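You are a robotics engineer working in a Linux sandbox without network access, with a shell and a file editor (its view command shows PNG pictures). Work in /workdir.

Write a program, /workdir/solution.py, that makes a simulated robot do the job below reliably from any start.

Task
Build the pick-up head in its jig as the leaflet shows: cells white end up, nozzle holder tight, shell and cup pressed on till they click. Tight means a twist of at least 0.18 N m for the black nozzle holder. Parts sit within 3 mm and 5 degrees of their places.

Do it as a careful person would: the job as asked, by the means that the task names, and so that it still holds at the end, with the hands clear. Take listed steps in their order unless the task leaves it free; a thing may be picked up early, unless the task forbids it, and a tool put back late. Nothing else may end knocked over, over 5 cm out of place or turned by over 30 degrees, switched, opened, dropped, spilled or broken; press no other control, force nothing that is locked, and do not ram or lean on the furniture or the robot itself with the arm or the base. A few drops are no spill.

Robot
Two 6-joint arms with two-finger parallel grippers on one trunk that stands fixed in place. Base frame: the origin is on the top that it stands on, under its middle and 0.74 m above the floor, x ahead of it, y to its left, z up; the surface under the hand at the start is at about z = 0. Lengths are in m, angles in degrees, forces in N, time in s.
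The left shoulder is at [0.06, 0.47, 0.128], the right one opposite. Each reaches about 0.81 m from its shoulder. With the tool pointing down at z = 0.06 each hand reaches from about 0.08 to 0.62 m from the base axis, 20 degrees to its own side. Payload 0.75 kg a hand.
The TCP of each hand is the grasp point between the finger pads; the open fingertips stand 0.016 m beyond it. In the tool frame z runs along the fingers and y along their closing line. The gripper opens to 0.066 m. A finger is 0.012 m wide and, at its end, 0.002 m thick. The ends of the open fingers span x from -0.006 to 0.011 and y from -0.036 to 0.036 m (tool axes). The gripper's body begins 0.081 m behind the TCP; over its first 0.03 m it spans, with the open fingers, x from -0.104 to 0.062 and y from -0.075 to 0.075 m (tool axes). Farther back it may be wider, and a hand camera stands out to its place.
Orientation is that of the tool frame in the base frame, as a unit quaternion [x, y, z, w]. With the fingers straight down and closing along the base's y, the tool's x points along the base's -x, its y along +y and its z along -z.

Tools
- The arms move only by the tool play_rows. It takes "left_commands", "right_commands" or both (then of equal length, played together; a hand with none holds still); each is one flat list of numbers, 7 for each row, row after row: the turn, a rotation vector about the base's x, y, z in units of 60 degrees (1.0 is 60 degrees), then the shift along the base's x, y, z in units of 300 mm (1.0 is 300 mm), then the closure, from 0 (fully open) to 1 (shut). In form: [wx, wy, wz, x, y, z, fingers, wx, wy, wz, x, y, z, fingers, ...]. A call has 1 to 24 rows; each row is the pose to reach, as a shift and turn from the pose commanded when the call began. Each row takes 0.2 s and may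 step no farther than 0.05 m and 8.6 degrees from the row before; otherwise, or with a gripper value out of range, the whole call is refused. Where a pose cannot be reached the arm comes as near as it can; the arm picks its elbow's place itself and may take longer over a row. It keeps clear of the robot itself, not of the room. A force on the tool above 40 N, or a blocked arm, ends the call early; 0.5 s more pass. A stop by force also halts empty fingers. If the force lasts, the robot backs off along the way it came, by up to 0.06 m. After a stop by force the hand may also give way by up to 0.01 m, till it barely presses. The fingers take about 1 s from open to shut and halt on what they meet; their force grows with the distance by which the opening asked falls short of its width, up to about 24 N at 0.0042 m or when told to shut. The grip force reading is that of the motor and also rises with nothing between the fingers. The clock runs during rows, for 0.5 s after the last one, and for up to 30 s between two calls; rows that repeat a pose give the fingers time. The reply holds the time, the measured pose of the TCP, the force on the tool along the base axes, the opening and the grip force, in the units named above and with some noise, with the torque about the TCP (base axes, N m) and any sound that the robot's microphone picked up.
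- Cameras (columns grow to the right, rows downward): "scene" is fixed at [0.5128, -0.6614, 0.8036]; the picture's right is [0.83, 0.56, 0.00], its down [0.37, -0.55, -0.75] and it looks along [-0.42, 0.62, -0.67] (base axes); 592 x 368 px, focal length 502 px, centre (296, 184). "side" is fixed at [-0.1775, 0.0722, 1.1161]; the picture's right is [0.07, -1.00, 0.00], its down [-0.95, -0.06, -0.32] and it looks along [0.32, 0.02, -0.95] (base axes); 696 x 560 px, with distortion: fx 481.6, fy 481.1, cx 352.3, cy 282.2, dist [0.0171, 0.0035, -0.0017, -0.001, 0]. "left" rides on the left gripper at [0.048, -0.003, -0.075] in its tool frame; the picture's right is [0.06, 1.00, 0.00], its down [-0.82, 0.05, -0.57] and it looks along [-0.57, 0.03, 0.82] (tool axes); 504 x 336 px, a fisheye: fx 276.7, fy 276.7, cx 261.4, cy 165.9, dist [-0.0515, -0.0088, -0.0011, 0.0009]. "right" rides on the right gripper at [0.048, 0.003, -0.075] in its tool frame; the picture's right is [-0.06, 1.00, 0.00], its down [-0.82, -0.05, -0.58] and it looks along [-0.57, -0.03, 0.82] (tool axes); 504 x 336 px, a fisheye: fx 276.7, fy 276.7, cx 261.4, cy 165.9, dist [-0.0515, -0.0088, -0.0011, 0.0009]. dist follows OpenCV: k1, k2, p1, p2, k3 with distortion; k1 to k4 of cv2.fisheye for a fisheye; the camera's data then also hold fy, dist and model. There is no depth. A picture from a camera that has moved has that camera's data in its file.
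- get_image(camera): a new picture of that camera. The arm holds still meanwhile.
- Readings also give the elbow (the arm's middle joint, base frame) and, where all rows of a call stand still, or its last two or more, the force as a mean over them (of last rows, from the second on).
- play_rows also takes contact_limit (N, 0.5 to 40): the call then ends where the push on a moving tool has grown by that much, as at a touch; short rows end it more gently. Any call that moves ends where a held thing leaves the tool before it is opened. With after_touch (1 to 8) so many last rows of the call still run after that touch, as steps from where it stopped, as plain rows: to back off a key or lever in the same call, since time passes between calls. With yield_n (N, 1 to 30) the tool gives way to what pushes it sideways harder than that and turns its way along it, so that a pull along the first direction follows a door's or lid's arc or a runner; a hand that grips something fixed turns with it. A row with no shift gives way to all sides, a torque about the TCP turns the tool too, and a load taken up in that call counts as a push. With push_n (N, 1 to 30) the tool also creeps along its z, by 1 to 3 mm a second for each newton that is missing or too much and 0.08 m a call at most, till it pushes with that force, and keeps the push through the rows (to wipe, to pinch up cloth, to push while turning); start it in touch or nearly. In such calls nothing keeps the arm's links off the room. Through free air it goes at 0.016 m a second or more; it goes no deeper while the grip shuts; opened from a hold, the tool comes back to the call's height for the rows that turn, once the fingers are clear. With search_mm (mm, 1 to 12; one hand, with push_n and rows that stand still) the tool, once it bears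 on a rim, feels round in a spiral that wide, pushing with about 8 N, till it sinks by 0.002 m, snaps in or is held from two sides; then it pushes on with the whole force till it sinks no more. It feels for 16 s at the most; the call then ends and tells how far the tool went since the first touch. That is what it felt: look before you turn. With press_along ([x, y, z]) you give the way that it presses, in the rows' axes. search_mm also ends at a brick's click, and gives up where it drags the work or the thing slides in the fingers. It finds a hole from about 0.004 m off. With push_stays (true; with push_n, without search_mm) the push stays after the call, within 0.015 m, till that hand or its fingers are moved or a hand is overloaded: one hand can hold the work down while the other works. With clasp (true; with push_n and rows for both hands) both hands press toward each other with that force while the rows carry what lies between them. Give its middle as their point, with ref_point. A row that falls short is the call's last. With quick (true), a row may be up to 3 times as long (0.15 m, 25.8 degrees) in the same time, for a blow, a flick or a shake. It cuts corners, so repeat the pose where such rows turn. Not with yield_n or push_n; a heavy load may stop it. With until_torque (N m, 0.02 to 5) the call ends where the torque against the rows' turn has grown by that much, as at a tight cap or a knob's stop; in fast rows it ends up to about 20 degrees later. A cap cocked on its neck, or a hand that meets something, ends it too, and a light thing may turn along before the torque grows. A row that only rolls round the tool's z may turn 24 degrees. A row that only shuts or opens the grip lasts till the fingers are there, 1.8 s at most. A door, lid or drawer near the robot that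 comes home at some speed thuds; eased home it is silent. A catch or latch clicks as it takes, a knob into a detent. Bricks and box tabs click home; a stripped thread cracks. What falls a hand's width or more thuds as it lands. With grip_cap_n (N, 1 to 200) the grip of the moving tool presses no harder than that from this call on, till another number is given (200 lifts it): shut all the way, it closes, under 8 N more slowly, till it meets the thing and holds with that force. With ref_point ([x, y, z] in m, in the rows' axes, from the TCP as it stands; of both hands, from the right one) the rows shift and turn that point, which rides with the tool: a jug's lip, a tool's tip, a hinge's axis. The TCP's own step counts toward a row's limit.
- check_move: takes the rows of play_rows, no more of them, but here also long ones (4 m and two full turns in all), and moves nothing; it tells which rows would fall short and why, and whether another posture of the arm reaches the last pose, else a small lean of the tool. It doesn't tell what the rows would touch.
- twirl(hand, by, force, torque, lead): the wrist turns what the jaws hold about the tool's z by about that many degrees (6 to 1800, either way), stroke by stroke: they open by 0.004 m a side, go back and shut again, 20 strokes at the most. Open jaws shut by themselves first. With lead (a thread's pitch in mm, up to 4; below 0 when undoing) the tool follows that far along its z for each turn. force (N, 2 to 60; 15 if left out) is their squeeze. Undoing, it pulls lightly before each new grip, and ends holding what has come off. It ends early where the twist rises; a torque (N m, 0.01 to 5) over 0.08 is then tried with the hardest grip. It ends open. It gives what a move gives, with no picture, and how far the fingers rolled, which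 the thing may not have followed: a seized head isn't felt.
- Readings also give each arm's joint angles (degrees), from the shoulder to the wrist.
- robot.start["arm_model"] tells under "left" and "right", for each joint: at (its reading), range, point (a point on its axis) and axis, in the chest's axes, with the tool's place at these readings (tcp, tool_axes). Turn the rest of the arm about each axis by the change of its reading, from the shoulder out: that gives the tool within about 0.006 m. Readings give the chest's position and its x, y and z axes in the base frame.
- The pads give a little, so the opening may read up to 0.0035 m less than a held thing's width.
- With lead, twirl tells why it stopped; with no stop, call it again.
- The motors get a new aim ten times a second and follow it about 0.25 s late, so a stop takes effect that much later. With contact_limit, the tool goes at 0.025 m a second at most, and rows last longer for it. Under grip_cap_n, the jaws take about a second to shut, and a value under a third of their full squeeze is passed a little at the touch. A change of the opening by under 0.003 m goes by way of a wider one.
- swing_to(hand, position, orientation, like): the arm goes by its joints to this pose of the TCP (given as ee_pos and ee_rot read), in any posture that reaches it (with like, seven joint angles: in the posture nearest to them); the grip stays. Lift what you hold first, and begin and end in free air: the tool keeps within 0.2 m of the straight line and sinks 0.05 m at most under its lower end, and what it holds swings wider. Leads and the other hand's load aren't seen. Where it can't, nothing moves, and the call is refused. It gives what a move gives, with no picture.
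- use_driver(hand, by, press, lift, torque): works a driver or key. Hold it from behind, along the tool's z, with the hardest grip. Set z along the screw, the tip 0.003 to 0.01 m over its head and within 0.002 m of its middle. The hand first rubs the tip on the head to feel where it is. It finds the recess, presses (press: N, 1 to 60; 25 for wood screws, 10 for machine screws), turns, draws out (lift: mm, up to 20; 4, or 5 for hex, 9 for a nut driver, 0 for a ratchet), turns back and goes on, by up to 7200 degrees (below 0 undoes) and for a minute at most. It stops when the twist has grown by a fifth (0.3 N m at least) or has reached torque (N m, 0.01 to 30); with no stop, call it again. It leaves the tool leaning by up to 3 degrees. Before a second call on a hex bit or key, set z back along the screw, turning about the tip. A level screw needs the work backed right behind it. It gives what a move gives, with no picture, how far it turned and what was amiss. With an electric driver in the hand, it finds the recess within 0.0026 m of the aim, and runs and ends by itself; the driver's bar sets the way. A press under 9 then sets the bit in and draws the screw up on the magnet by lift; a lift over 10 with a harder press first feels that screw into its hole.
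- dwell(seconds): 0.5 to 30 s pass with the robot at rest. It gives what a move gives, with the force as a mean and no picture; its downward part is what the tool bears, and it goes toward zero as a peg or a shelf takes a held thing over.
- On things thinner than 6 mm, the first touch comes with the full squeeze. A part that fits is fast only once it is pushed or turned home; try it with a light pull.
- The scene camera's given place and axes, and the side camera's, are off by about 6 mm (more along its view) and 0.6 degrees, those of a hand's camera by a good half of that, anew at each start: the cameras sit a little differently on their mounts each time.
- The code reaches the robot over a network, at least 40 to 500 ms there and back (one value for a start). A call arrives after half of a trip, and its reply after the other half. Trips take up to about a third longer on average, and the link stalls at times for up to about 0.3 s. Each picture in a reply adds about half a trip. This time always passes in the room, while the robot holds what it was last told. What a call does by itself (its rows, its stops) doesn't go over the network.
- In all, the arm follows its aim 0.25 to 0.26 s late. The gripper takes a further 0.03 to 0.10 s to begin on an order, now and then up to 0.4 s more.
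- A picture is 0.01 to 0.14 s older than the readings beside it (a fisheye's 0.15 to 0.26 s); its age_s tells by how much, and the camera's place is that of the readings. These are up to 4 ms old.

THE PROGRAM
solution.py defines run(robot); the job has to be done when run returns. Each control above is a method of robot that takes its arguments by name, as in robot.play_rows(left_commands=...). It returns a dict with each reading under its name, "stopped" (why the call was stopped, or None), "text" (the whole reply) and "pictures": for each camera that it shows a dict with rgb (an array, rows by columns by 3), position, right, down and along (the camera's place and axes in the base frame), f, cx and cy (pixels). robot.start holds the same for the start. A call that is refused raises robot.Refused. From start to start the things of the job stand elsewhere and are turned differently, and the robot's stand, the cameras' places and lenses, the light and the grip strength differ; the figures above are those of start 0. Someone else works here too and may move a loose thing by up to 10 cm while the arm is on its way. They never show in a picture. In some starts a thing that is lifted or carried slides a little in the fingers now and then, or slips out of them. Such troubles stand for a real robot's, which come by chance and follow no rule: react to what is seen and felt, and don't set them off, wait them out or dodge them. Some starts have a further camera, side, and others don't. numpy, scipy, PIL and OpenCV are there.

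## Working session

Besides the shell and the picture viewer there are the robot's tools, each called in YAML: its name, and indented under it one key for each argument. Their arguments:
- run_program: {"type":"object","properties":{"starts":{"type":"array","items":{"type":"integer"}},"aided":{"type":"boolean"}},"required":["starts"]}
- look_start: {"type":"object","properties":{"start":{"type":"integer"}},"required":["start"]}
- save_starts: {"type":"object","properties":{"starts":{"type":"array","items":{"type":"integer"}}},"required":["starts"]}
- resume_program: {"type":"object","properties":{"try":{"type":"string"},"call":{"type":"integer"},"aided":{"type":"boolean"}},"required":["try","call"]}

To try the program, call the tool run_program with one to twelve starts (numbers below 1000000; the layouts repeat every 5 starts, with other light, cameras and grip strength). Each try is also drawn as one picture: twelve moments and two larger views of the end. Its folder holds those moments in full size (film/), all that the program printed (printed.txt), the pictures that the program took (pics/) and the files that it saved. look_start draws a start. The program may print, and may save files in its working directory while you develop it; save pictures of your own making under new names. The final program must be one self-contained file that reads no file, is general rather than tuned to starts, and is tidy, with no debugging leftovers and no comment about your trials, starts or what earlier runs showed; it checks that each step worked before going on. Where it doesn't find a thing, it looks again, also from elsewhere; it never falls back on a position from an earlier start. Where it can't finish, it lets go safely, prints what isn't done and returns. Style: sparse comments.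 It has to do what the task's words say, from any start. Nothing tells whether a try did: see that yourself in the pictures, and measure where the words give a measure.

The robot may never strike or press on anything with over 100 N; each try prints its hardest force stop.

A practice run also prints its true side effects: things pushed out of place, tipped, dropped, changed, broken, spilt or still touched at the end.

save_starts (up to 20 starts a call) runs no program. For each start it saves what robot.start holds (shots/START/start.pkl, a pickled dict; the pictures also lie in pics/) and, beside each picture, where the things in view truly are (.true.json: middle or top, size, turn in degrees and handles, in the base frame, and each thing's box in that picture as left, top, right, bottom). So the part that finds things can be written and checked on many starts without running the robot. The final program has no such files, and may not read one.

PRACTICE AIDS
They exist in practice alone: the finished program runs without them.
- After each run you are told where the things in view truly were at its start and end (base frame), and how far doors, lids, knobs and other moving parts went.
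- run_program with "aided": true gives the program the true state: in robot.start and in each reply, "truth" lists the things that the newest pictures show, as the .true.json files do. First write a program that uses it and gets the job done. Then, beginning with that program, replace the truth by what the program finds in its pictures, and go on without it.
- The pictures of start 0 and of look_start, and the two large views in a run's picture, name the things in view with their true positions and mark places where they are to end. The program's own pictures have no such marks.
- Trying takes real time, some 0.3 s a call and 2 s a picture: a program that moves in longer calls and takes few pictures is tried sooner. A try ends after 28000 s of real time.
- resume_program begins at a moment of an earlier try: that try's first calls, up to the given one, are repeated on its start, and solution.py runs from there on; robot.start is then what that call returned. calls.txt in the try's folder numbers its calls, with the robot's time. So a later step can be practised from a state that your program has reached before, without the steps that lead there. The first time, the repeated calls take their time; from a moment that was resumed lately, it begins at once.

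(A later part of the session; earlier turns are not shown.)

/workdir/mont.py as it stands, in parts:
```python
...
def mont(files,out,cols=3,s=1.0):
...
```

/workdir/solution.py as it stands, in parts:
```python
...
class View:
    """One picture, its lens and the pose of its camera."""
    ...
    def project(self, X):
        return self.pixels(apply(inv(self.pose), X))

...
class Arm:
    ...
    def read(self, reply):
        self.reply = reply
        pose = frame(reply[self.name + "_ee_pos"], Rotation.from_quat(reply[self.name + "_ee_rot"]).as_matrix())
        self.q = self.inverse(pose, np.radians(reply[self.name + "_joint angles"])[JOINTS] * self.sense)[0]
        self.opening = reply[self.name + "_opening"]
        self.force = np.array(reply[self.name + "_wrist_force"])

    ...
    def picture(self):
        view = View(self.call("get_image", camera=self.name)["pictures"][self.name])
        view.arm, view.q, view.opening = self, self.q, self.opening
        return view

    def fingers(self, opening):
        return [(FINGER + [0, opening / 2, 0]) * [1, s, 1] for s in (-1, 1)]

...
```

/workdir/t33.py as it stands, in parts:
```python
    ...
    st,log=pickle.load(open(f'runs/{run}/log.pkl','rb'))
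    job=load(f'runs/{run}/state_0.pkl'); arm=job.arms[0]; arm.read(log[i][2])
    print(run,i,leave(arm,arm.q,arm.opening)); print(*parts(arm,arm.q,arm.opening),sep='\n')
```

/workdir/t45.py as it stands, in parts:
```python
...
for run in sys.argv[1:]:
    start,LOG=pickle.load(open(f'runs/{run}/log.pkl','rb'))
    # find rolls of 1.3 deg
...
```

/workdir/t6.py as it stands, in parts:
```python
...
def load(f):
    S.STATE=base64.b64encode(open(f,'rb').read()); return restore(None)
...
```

```bash
cd /workdir; awk '/checkpoint 4/{f=1} /checkpoint 7/{f=0} f' runs/053_start118/say.txt | grep -v "route\|  sink\|  step\| roll\|tighten" | cut -c1-200 | head -120
```

```text
== checkpoint 4 call 315 t None
pick filter left 0.96 lean 0.0 yaw 301.625818180171
 look54 c317 [-0.19  0.93  0.38 -0.05  0.07  0.05] rack:1.00 jig:0.83 shel:0.86 filt:1.00 
 look55 c319 [-0.06 -0.28 -0.15  0.06 -0.03  0.  ] rack:0.98 jig:0.75 filt:0.95 
 look56 c323 [ 0.    0.17 -0.12 -0.03 -0.01 -0.05] rack:0.97 jig:0.73 filt:0.83 
 held 0.0127 20.8 [ 2.96 -0.   28.1 ] [0.14 0.  ]
 look57 c332 [ 0.   -0.08  0.1  -0.04 -0.05  0.01] filt:0.93 rack:0.99 jig:0.73 held [ 2.44  0.   28.9 ] [ 1.48 -0.06]
insert filter 0.31
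 look58 c334 [ 0.09 -0.6  -0.16 -0.01 -0.02 -0.04] filt:0.93 jig:0.79 shel:0.89 seal:0.78 held [ 2.2   0.05 29.04] [ 1.87 -0.08]
 look59 c336 [-0.02  0.07 -0.01 -0.03  0.04 -0.06] filt:0.93 jig:0.82 shel:0.87 seal:0.68 held [ 2.19  0.02 29.11] [ 2.05 -0.01]
 look60 c339 [ 0.05  0.08  0.02 -0.07  0.01 -0.05] filt:0.89 jig:0.80 shel:0.90 seal:0.80 held [ 2.15  0.01 29.11] [2.17 0.01]
 look61 c359 [ 0.07 -0.16  0.11  0.07 -0.02  0.13] jig:0.77 shel:0.68 nozz:0.82 
  merits [0.63 0.63 0.25 0.21 0.18 0.3 ]
 result [ 0.08  0.14 -0.68 -0.14  0.04 -0.  ] []
== checkpoint 5 call 359 t None
pick seal ring right 0.03 lean 0.0 yaw 79.14840401275558
 look62 c362 [-0.52  0.58  0.01 -0.01 -0.11  0.03] jig:0.63 shel:0.74 seal:0.98 nozz:0.87 
 look63 c364 [ 0.11 -0.06 -0.84  0.04 -0.04  0.03] jig:0.62 seal:0.80 nozz:0.85 
 look64 c370 [ 0.03  0.08  0.13  0.03 -0.02 -0.  ] jig:0.57 seal:0.92 nozz:0.84 
 look65 c372 [ 0.12 -0.14 -0.38  0.03 -0.01  0.08] jig:0.73 seal:0.81 nozz:0.86 
 look66 c375 [ 0.14  0.04 -0.16 -0.01 -0.03  0.02] jig:0.79 seal:0.61 nozz:0.90 
 held 0.0057 20.8 [ 5.58 15.2  18.91] [-0.14  0.  ]
 look67 c390 [ 0.01  0.17  0.43  0.08 -0.04 -0.01] seal:0.78 jig:0.86 nozz:0.86 held [ 3.98 14.55 19.4 ] [0.26 0.57]
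insert seal ring 0.0
TROUBLE the right arm was stopped (stopped in row 11 (right hand): the held thing left the tool; the commanded pose is now the measured one) call 391
 look68 c398 [-0.27  0.69  0.2  -0.05  0.07 -0.13] jig:0.77 rack:1.00 shel:0.92 filt:0.82 
 look69 c400 [ 0.11  0.08  0.07 -0.03  0.01 -0.01] jig:0.78 shel:0.73 filt:0.90 
 look70 c402 [ 0.19 -0.01  0.07 -0.06 -0.08  0.14] jig:0.75 shel:0.72 nozz:1.00 filt:0.73 
  enter seal ring 0.9028926588989895 0.7671232876712328 [-20.56 -83.44  -1.2 ] [ 0.03 -0.02  1.  ]
pick seal ring right 4.42 lean 6.000000000000026 yaw 269.54392665059197
 look71 c405 [-1.13 -1.02 -0.13 -0.22  0.04 -0.07] seal:0.82 
 look72 c407 [-0.26 -0.52 -0.49  0.02 -0.13  0.01] seal:0.90 
 look73 c409 [ 0.16  0.5  -0.    0.03 -0.    0.02] seal:0.97 
 look74 c414 [-0.08 -0.17 -0.01  0.03 -0.02 -0.  ] seal:0.89 
 held 0.0057 21.6 [ 5.62 15.2  19.35] [5.85 0.  ]
 look75 c424 [ 0.04  0.03  0.02 -0.   -0.   -0.  ] seal:0.88 held [ 3.66 14.92 18.66] [6.81 0.03]
insert seal ring 0.12
 look76 c427 [-0.68  0.74  0.52  0.13  0.16 -0.07] seal:0.83 jig:0.87 shel:0.62 filt:0.63 held [ 3.67 14.92 18.49] [ 6.36 -0.04]
 look77 c429 [ 0.   -0.3   0.32 -0.01  0.09  0.02] seal:0.87 jig:0.88 shel:0.87 filt:0.67 held [ 3.72 14.92 18.37] [ 5.92 -0.13]
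 look78 c433 [ 0.2  -0.04  0.05 -0.    0.09 -0.03] seal:0.85 jig:0.86 shel:0.91 filt:0.56 held [ 3.78 14.91 18.24] [ 5.55 -0.2 ]
 look79 c449 [ 0.2   0.43 -0.25  0.16 -0.18 -0.05] jig:0.80 rack:0.96 shel:0.68 filt:0.84 
  merits [0.79 0.73 0.71 0.   0.   0.   0.49 0.38 0.48 0.37 0.51 0.39 0.46 0.25 0.47 0.   0.59 0.   0.23 0.   0.49 0.26 0.36]
 result [-0.37 -0.06  0.65 -0.12 -0.35 -0.  ] []
== checkpoint 6 call 449 t None
pick nozzle holder right 0.04 lean 0.0 yaw 130.23100765471926
 look80 c451 [-0.   -0.19 -0.32 -0.21 -0.1   0.1 ] jig:0.58 nozz:0.94 
 look81 c453 [ 0.06  0.22 -0.33 -0.03 -0.02  0.06] jig:0.62 nozz:0.91 
 look82 c458 [-0.    0.18 -0.07 -0.03 -0.01 -0.01] nozz:0.84 
 held 0.0312 20.5 [ 0.02  0.   23.44] [ 0.03 -0.  ]
 look83 c467 [ 0.01 -0.02  0.18  0.07  0.03  0.04] nozz:0.83 jig:0.46 held [ 0.1   0.04 23.1 ] [0.59 0.11]
insert nozzle holder 0.01
 look84 c469 [-0.11  0.09  0.66  0.12  0.11 -0.08] nozz:0.84 jig:0.84 rack:0.88 shel:0.65 seal:0.64 held [ 0.2   0.03 22.98] [0.63 0.13]
 look85 c471 [ 0.14 -0.32 -0.27  0.05  0.1  -0.05] nozz:0.80 jig:0.82 rack:0.95 shel:0.53 seal:0.75 held [ 0.21  0.04 22.92] [0.7  0.13]
 look86 c473 [-0.03  0.01 -0.18  0.1   0.02  0.01] nozz:0.77 jig:0.83 rack:0.89 shel:0.70 seal:0.84 held [ 0.22  0.04 22.89] [0.72 0.14]
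 look87 c493 [-0.37 -0.05 -0.09  0.02 -0.11 -0.04] jig:0.75 rack:0.98 shel:0.41 seal:0.69 filt:0.00 
  merits [0.81 0.83 0.82 0.82]
 result [ 0.01  0.28  4.41 -0.16 -0.   -0.  ] []
== checkpoint screw call 493 t None
strokes -0.28891056945903043 right 119.99999999999999
 look88 c506 [-0.43 -0.59 -0.    0.02  0.01 -0.08] jig:0.86 shel:0.77 nozz:0.83 seal:0.82 
 look89 c512 [-0.26  0.05  0.12 -0.03 -0.07 -0.02] jig:0.90 shel:0.80 nozz:0.80 seal:0.92 
 look90 c532 [ 0.08  0.64 -0.26 -0.07 -0.01  0.1 ] jig:0.91 shel:0.74 nozz:0.88 seal:0.91 
 look91 c534 [ 0.07 -0.2   0.07 -0.07  0.    0.03] jig:0.86 shel:0.77 nozz:0.86 seal:0.88 
 look92 c543 [ 0.08  0.11 -0.12  0.02  0.01  0.04] jig:0.88 shel:0.74 nozz:0.79 seal:0.91 
 look93 c563 [-0.    0.01  0.04 -0.05 -0.01  0.05] jig:0.91 shel:0.74 nozz:0.83 seal:0.93 
 look94 c565 [ 0.08 -0.02 -0.04  0.04  0.02  0.04] jig:0.84 shel:0.72 nozz:0.85 seal:0.87 
 look95 c576 [-0.02 -0.11 -0.07 -0.02  0.03  0.02] jig:0.86 shel:0.75 nozz:0.84 seal:0.93 
 look96 c598 [ 0.21  0.03 -0.05  0.02 -0.07  0.06] jig:0.92 shel:0.73 nozz:0.85 seal:0.93 
 look97 c600 [-0.03  0.07  0.1   0.04  0.06  0.05] jig:0.86 shel:0.74 nozz:0.91 seal:0.83 
 look98 c611 [-0.3  -0.17  0.17 -0.03  0.01  0.04] jig:0.84 shel:0.85 nozz:0.81 seal:0.93 
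 look99 c632 [ 0.07  0.21  0.   -0.04  0.02  0.03] jig:0.90 shel:0.77 nozz:0.90 seal:0.93 
 look100 c634 [ 0.2  -0.22 -0.14  0.   -0.03  0.  ] jig:0.83 shel:0.80 nozz:0.89 seal:0.92 
 look101 c640 [ 0.    0.11  0.02 -0.04 -0.01  0.03] jig:0.88 shel:0.80 nozz:0.80 seal:0.92 
 look102 c660 [ 0.04  0.11  0.01 -0.01 -0.01  0.02] jig:0.90 shel:0.72 nozz:0.87 seal:0.93 
 look103 c662 [ 0.06 -0.25 -0.02  0.02  0.1  -0.02] jig:0.82 shel:0.74 nozz:0.78 seal:0.90 
 look104 c671 [ 0.12  0.14  0.01 -0.01  0.04 -0.  ] jig:0.83 shel:0.70 nozz:0.83 seal:0.93 
 look105 c694 [-0.15 -0.19  0.03  0.01  0.02  0.02] jig:0.88 shel:0.79 nozz:0.84 seal:0.93 
 look106 c696 [ 0.05  0.28 -0.03  0.08  0.06 -0.  ] jig:0.85 shel:0.77 nozz:0.89 seal:0.92 
 look107 c706 [ 0.14 -0.24 -0.03 -0.01 -0.02  0.01] jig:0.86 shel:0.83 nozz:0.84 seal:0.89 
 look108 c727 [ 0.02  0.08  0.16 -0.03  0.01  0.01] jig:0.90 shel:0.74 nozz:0.83 seal:0.95 
 look109 c729 [-0.12  0.01 -0.12 -0.    0.07 -0.  ] jig:0.81 shel:0.75 nozz:0.87 seal:0.90 
 look110 c739 [-0.07 -0.08  0.01 -0.02  0.01  0.01] jig:0.85 shel:0.84 nozz:0.85 seal:0.94 
 look111 c763 [ 0.03  0.2  -0.06  0.06  0.03  0.01] jig:0.90 shel:0.80 nozz:0.84 seal:0.95 
 look112 c765 [ 0.24 -0.25 -0.01 -0.04 -0.08  0.01] jig:0.84 shel:0.74 nozz:0.82 seal:0.94 
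 look113 c776 [-0.05  0.05  0.08 -0.01  0.03  0.01] jig:0.86 shel:0.82 nozz:0.79 seal:0.91 
 look114 c821 [-0.16  0.17  0.06  0.02 -0.02 -0.06] jig:0.77 shel:0.66 nozz:0.00 seal:0.00 
 look115 c823 [ 0.16 -0.51  0.14 -0.03 -0.01 -0.1 ] jig:0.85 shel:0.79 nozz:0.84 seal:0.96 
 look116 c827 [-0.09  0.17 -0.3   0.09 -0.   -0.  ] jig:0.87 shel:0.79 nozz:0.71 seal:0.94 
 look117 c941 [ 1.3   0.53  0.34  0.14 -0.42 -0.11] jig:0.72 shel:0.40 seal:0.55 filt:0.00 
  merits [0.75 0.75 0.75 0.21]
 result [-0.12  0.07 -0.24 -0.07 -0.05 -0.  ] []
```

```bash
cd /workdir; cat mont.py; python3 mont.py v/a.png 3 0.55 runs/053_start122/o05[6-9].jpg runs/053_start122/o06[0-4].jpg; awk '/checkpoint 5/{f=1} f' runs/053_start122/say.txt | cut -c1-200 | head -32; grep calibrate runs/053_start122/say.txt
```

```text
import cv2,sys,numpy as np,glob
def mont(files,out,cols=3,s=1.0):
    ims=[cv2.imread(f) if isinstance(f,str) else f for f in files]
    h=max(i.shape[0] for i in ims); w=max(i.shape[1] for i in ims)
    o=[]
    for f,i in zip(files,ims):
        c=np.zeros((h,w,3),np.uint8); c[:i.shape[0],:i.shape[1]]=i
        if s!=1: c=cv2.resize(c,None,fx=s,fy=s,interpolation=cv2.INTER_CUBIC if s>1 else cv2.INTER_AREA)
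        if isinstance(f,str): cv2.putText(c,f.split('/')[-1][:-4],(3,14),0,0.5,(0,255,255),1)
        o.append(c)
    while len(o)%cols: o.append(o[0]*0)
    cv2.imwrite(out,np.vstack([np.hstack(o[i:i+cols]) for i in range(0,len(o),cols)]))
if __name__=='__main__':
    mont(sys.argv[4:],sys.argv[1],int(sys.argv[2]),float(sys.argv[3]))
== checkpoint 5 call 268 t None
pick seal ring right 0.6 lean 0.0 yaw 80.73487495705011
  route 1 [0.3] 12
  route 1 [0.3] 16
 look56 c271 [ 0.    0.02  0.03 -0.09  0.03  0.06] jig:0.91 shel:0.93 seal:0.93 nozz:0.31 
  route 1 [0.3] 3
 look57 c273 [ 0.13 -0.42 -0.21 -0.06  0.04 -0.07] jig:0.75 seal:0.82 
  sink [ 4.39 -0.98 28.48  0.01  0.02  0.16] [0.5 1.6 1.9]
  sink [ 1.97 -0.77 10.88 -0.15  0.04  0.17] [0.3 1.8 2.8]
  sink [ 1.78  0.13  3.49 -0.15  0.04  0.17] [-0.4  1.5  2.4]
  sink [ 0.97 -0.26  1.69  0.01  0.03  0.17] [1.4 1.9 2.7]
  sink [-0.23 -0.34 -0.11  0.01  0.03  0.17] [0.3 0.7 1.2]
 look58 c280 [ 0.02  0.07  0.2   0.07 -0.06  0.07] jig:0.91 seal:0.88 
 look59 c282 [ 0.13 -0.04 -0.18 -0.   -0.02  0.  ] seal:0.89 
  sink [-0.8  -0.44 11.41  0.06 -0.05  0.12] [-1.1  1.4  3.4]
  sink [-0.2  -0.37  3.71 -0.01  0.04  0.13] [0.4 0.9 1.8]
  sink [ 0.51  0.21  1.11 -0.02  0.04  0.13] [-0.5  1.2  2.1]
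 look60 c285 [ 0.09  0.05 -0.15  0.   -0.   -0.01] seal:0.73 
  sink [ 0.65  0.16  6.95 -0.02  0.04 -0.09] [-0.5  1.2  2.1]
  sink [ 0.85  0.35  3.46  0.06 -0.04 -0.09] [0.1 2.4 1.9]
  sink [ 0.65  0.35  0.96  0.06 -0.04 -0.09] [-0.5  1.3  2.1]
  sink [ 0.72 -0.95 -0.54  0.06 -0.04 -0.09] [-0.4  0.5  2. ]
  sink [ 0.62 -1.35 -1.75 -0.26 -0.02 -0.09] [-0.5 -0.6  1.8]
  sink [ 0.62 -1.35 -1.95 -0.26 -0.02 -0.09] [-0.7  0.1  1.7]
  sink [ 0.71 -1.66 -3.65 -0.43 -0.   -0.09] [-0.1 -2.9  0.9]
  sink [ 0.12 -1.55 -4.65 -0.58  0.17 -0.17] [ 0.9 -5.4  0.8]
  sink [-0.34  1.46 -4.54  0.32  0.18 -0.25] [0.5 0.5 2. ]
  sink [-0.43  1.56 -4.64  0.32  0.18  0.07] [ 0.1 -1.8  0.5]
  sink [ 0.14  0.76 -4.84  0.05 -0.2  -0.09] [ 0.4 -2.2  0.6]
  sink [ 0.14  0.76 -0.84  0.05 -0.2  -0.09] [ 0.4 -2.2  0.6]
 MISSED [ 0.04  0.66 -0.84  0.05 -0.2  -0.09] 0.0 [-0.4 -1.1  1.1]
 look61 c301 [-0.21  0.05  0.02  0.05  0.05  0.06] jig:0.90 nozz:0.67 
calibrate [ 0.71  1.52  6.02 -0.25 -0.06  0.19] 0.19475251935025467 1.0
calibrate [ 3.17 -0.23 -1.47 -0.06 -0.    0.25] 0.07660173136594318 0.7916666666666666
```

View /workdir/v/a.png

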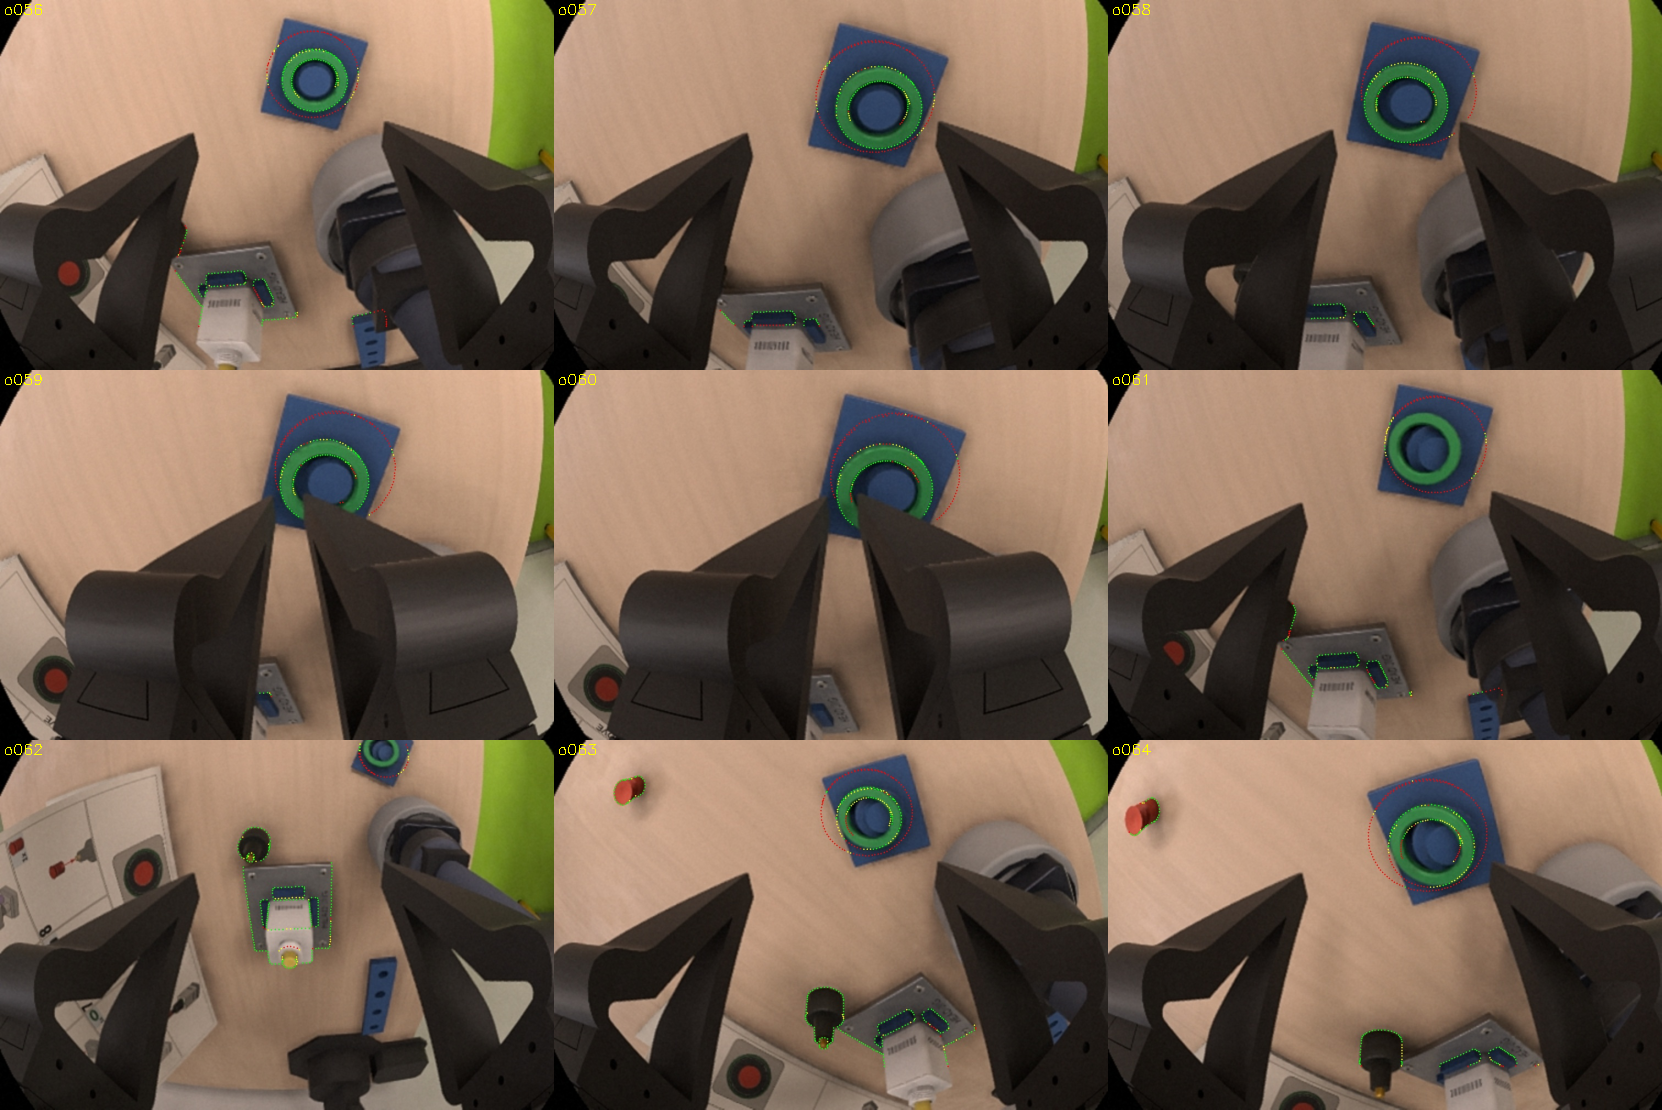

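```bash
cd /workdir; cat t6.py; cat > t48.py <<'EOF'
import pickle,sys,numpy as np,cv2
import solution as S
from solution import *
from t6 import load
from mont import mont
run=sys.argv[1]; idx=[int(a) for a in sys.argv[3:]]; ai=int(sys.argv[2])
job=load(f'runs/{run}/state_0.pkl')
start,LOG=pickle.load(open(f'runs/{run}/log.pkl','rb'))
arm=job.arms[ai]; ims=[]
pics=[(i,o) for i,(n,k,o) in enumerate(LOG) if n=='get_image']
for n in idx:
    i,o=pics[n-1]; j=i
    while LOG[j][0]=='get_image': j-=1
    arm.read(LOG[j][2]); v=View(o['pictures'][arm.name]); v.pose=arm.mount
    s=4; im=cv2.resize(np.clip((v.rgb[:,:,::-1]/255.)**0.6*255,0,255).astype(np.uint8),None,fx=s,fy=s,interpolation=cv2.INTER_CUBIC)
    for c in arm.fingers(arm.opening):
        X=np.linspace(c[:3],c[1:4],25).reshape(-1,3)
        for p in v.project(X): cv2.circle(im,tuple(np.round((p+.5)*s-.5).astype(int)),1,(0,255,0),-1)
    cv2.putText(im,f'{n} {arm.opening}',(420,340),0,0.8,(0,255,255),2)
    ims.append(im[300:1000,400:1700])
mont(ims,'v/a.png',1 if len(ims)<3 else 2,0.7 if len(ims)>2 else 1)
EOF
python3 t48.py 053_start122 1 7 9 57 60; grep -h calibrate runs/05[23]_start*/say.txt | awk '{print}' | cut -c1-90
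```

```text
import solution as S, base64, sys, numpy as np
from solution import *
def load(f):
    S.STATE=base64.b64encode(open(f,'rb').read()); return restore(None)
if __name__=='__main__':
  for f in sys.argv[1:]:
    job=load(f); print(job.room.foot)
    for b in job.map.known: print(b.kind,b.pose[:3,3]/MM,round(heading(b.pose)/DEG))
calibrate [ 3.06  2.14 -3.94 -0.23 -0.1  -0.03] 0.19982055082120692 0.9444444444444444
calibrate [ 2.57 -1.17 -0.83 -0.16 -0.07  0.24] 0.1267279711835428 0.8194444444444444
calibrate [ 1.26  4.46  0.26 -0.06  0.05 -0.21] 0.21340300332948225 0.8472222222222222
calibrate [-1.49 -2.12  2.97 -0.04 -0.03  0.48] 0.1289083367066351 0.75
calibrate [ 4.73 -3.21 -4.02 -0.12  0.01 -0.04] 0.2341386554872648 1.0
calibrate [-2.53  0.48  4.97  0.17  0.15  0.21] 0.14426223296114266 0.7638888888888888
calibrate [-3.46  0.97  2.22 -0.28 -0.09  0.08] 0.14689967581315 0.8333333333333334
calibrate [-0.36  0.21  2.06  0.05 -0.01  0.08] 0.15690288257588758 0.8194444444444444
calibrate [-0.93  2.14  3.11 -0.15  0.2  -0.32] 0.19361318994483204 0.7916666666666666
calibrate [-2.74  0.11  2.58  0.17  0.03  0.19] 0.13240755132170506 0.875
calibrate [-7.83  2.52  8.39 -0.33  0.04  0.13] 0.17916528596168374 0.8194444444444444
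calibrate [-5.27 -2.15  1.77  0.1  -0.25 -0.07] 0.14407744593022742 0.8611111111111112
calibrate [ 2.36 -2.67 -3.6  -0.06  0.13 -0.16] 0.1500460836322453 0.8611111111111112
calibrate [ 2.49  0.47 -5.21  0.04  0.15  0.12] 0.10961916299310236 0.8333333333333334
calibrate [ 1.19 -1.87  4.02 -0.27 -0.12  0.  ] 0.1283687304920769 0.9861111111111112
calibrate [ 5.04  2.73 -0.59 -0.18  0.11  0.17] 0.10450208925571415 0.8194444444444444
calibrate [ 1.38  0.71  6.26 -0.09 -0.01  0.05] 0.12102033354221489 0.9166666666666666
calibrate [-2.68 -0.89  3.26  0.26  0.04 -0.26] 0.13956628132293816 0.8611111111111112
calibrate [-0.66  2.68  2.05 -0.01  0.2  -0.18] 0.13092343259867664 0.8333333333333334
calibrate [ 2.15  3.13  2.11 -0.01  0.01  0.15] 0.09754082520727503 0.9027777777777778
calibrate [ 1.36  0.71  6.26 -0.09  0.    0.05] 0.11443567361403026 0.9166666666666666
calibrate [-2.67 -0.89  3.26  0.26  0.03 -0.25] 0.1309316674653283 0.8611111111111112
calibrate [-3.58  1.18  2.41 -0.49  0.01  0.38] 0.10506670902069376 0.9444444444444444
calibrate [-0.59  2.35  3.51 -0.11  0.    0.06] 0.08905928170815687 0.8472222222222222
calibrate [ 1.06  0.34 -1.09 -0.28  0.06  0.09] 0.11636185965372056 0.8194444444444444
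calibrate [-2.43  0.89  0.07  0.18  0.03 -0.09] 0.10791633160043794 0.7638888888888888
calibrate [ 0.71  1.52  6.02 -0.25 -0.06  0.19] 0.19475251935025467 1.0
calibrate [ 3.17 -0.23 -1.47 -0.06 -0.    0.25] 0.07660173136594318 0.7916666666666666
calibrate [ 2.21  1.12 -1.22 -0.2  -0.02 -0.05] 0.10228603051658741 0.8888888888888888
calibrate [-1.97 -2.77  9.11  0.02  0.01 -0.1 ] 0.12570529335220582 0.7638888888888888
calibrate [-0.96 -1.13  2.45 -0.29 -0.06 -0.15] 0.13735010182010823 0.8611111111111112
calibrate [ 2.36 -0.   -0.78  0.07 -0.16  0.01] 0.07592607471490545 0.8611111111111112
calibrate [ 2.59 -1.52 -2.1  -0.22  0.19 -0.2 ] 0.14631506548750167 0.9861111111111112
calibrate [-0.36  0.11  1.9   0.03 -0.1   0.13] 0.13358488385565637 0.8333333333333334
calibrate [-2.86  2.12  7.21  0.04 -0.02 -0.37] 0.13594209958412917 0.8194444444444444
calibrate [ 0.88 -1.17  3.08 -0.04  0.11  0.16] 0.10821708971240804 0.7361111111111112
calibrate [ 2.74  0.83 -1.69 -0.12  0.04 -0.03] 0.08789544535620339 1.0
calibrate [ 5.2   2.13 -6.58 -0.03 -0.1   0.03] 0.11540860041802473 0.8055555555555556
calibrate [ 1.96 -0.25 -3.27  0.08 -0.01 -0.48] 0.11191175487150609 0.875
calibrate [ 0.16  1.61  3.66 -0.05  0.24  0.16] 0.07352860084205892 0.7638888888888888
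calibrate [ 2.88 -0.37 -1.12 -0.33  0.06  0.  ] 0.1450788767356688 0.8333333333333334
calibrate [ 3.07 -2.07 -2.05  0.03 -0.09  0.1 ] 0.09053015195396094 0.8888888888888888
```

View /workdir/v/a.png

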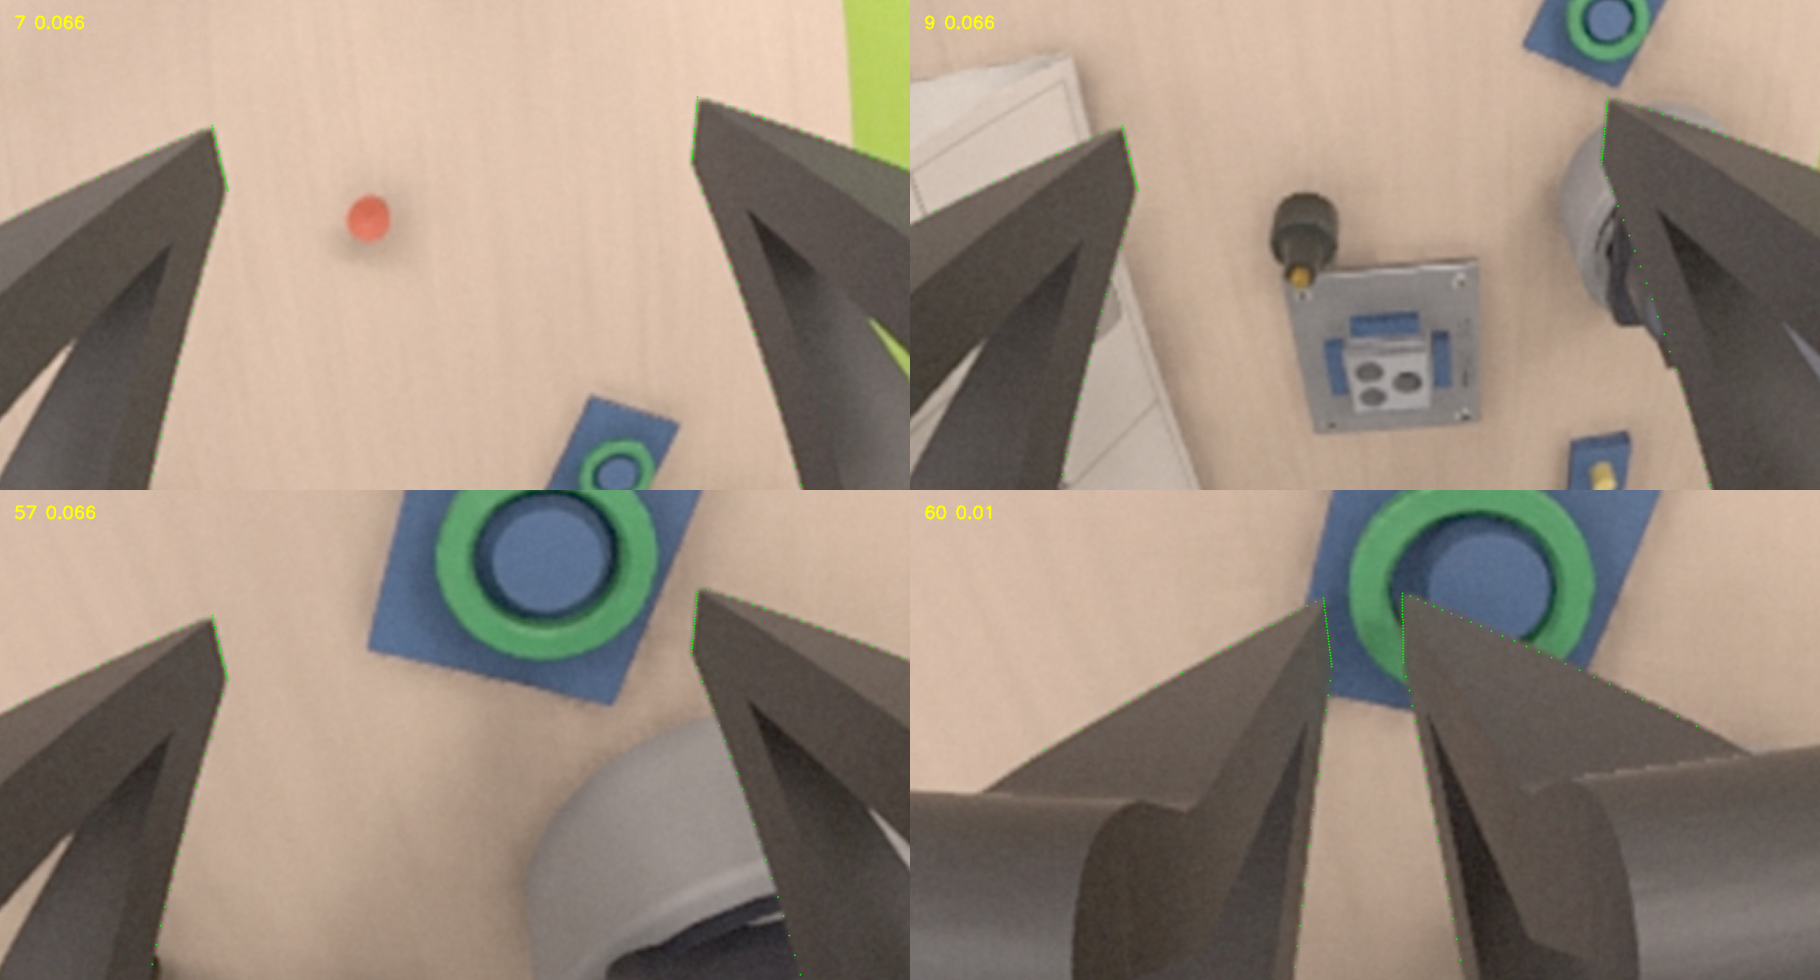

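```bash
cd /workdir; python3 t6.py runs/053_start122/state_5.pkl | tail -12; head -24 runs/053_start122/say.txt | grep -v route | cut -c1-160; python3 - <<'EOF'
import cv2
from mont import mont
ims=[cv2.imread(f'runs/053_start122/o{n:03d}.jpg')[0:400,400:800] for n in (56,57,58,59,60,61,63,64,67)]
mont(ims,'v/a.png',3,1.4)
EOF
```

```text
jig [150.    86.61   0.01] -1
end plate [150.18  86.2    8.09] -1
rack [ 19.01 268.91   0.12] 92
rest [ 39.39 -98.25  -0.03] 1
cell [160.22  95.28  14.16] 119
cell [159.65  76.5   14.18] 149
pump [140.69  86.39  14.3 ] 169
shell [150.33  86.15  20.22] -1
filter [150.42  86.03  76.22] 109
seal ring [ 39.43 -98.17  11.96] 1
nozzle holder [181.6   -3.01   0.04] 3
cup [ 135.73 -234.33   -0.  ] 0
calibrate [ 0.71  1.52  6.02 -0.25 -0.06  0.19] 0.19475251935025467 1.0
  enter jig 0.5590310484784446 0.9375 [150.97 119.9    8.1 ] [-0. -0.  1.]
  enter rack 0.6920766099730977 0.9857142857142858 [ 23.75 303.33   6.5 ] [-0. -0.  1.]
  enter nozzle holder 0.7499140016612217 0.8571428571428571 [165.27  20.73  25.5 ] [-0.  0.  1.]
  enter shell 0.8547371174043645 0.9217391304347826 [118.11 343.27  35.02] [ 0. -0.  1.]
  enter cup 0.9670877830961684 0.9 [ 132.32 -224.18    9.  ] [-0.  0.  1.]
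calibrate [ 3.17 -0.23 -1.47 -0.06 -0.    0.25] 0.07660173136594318 0.7916666666666666
  enter seal ring 0.8553269955234498 0.7333333333333333 [ 38.4  -90.18  14.5 ] [-0.  0.  1.]
leaflet 1 0.23000000000000012 0.10000000000000037 0.04999999999999993
```

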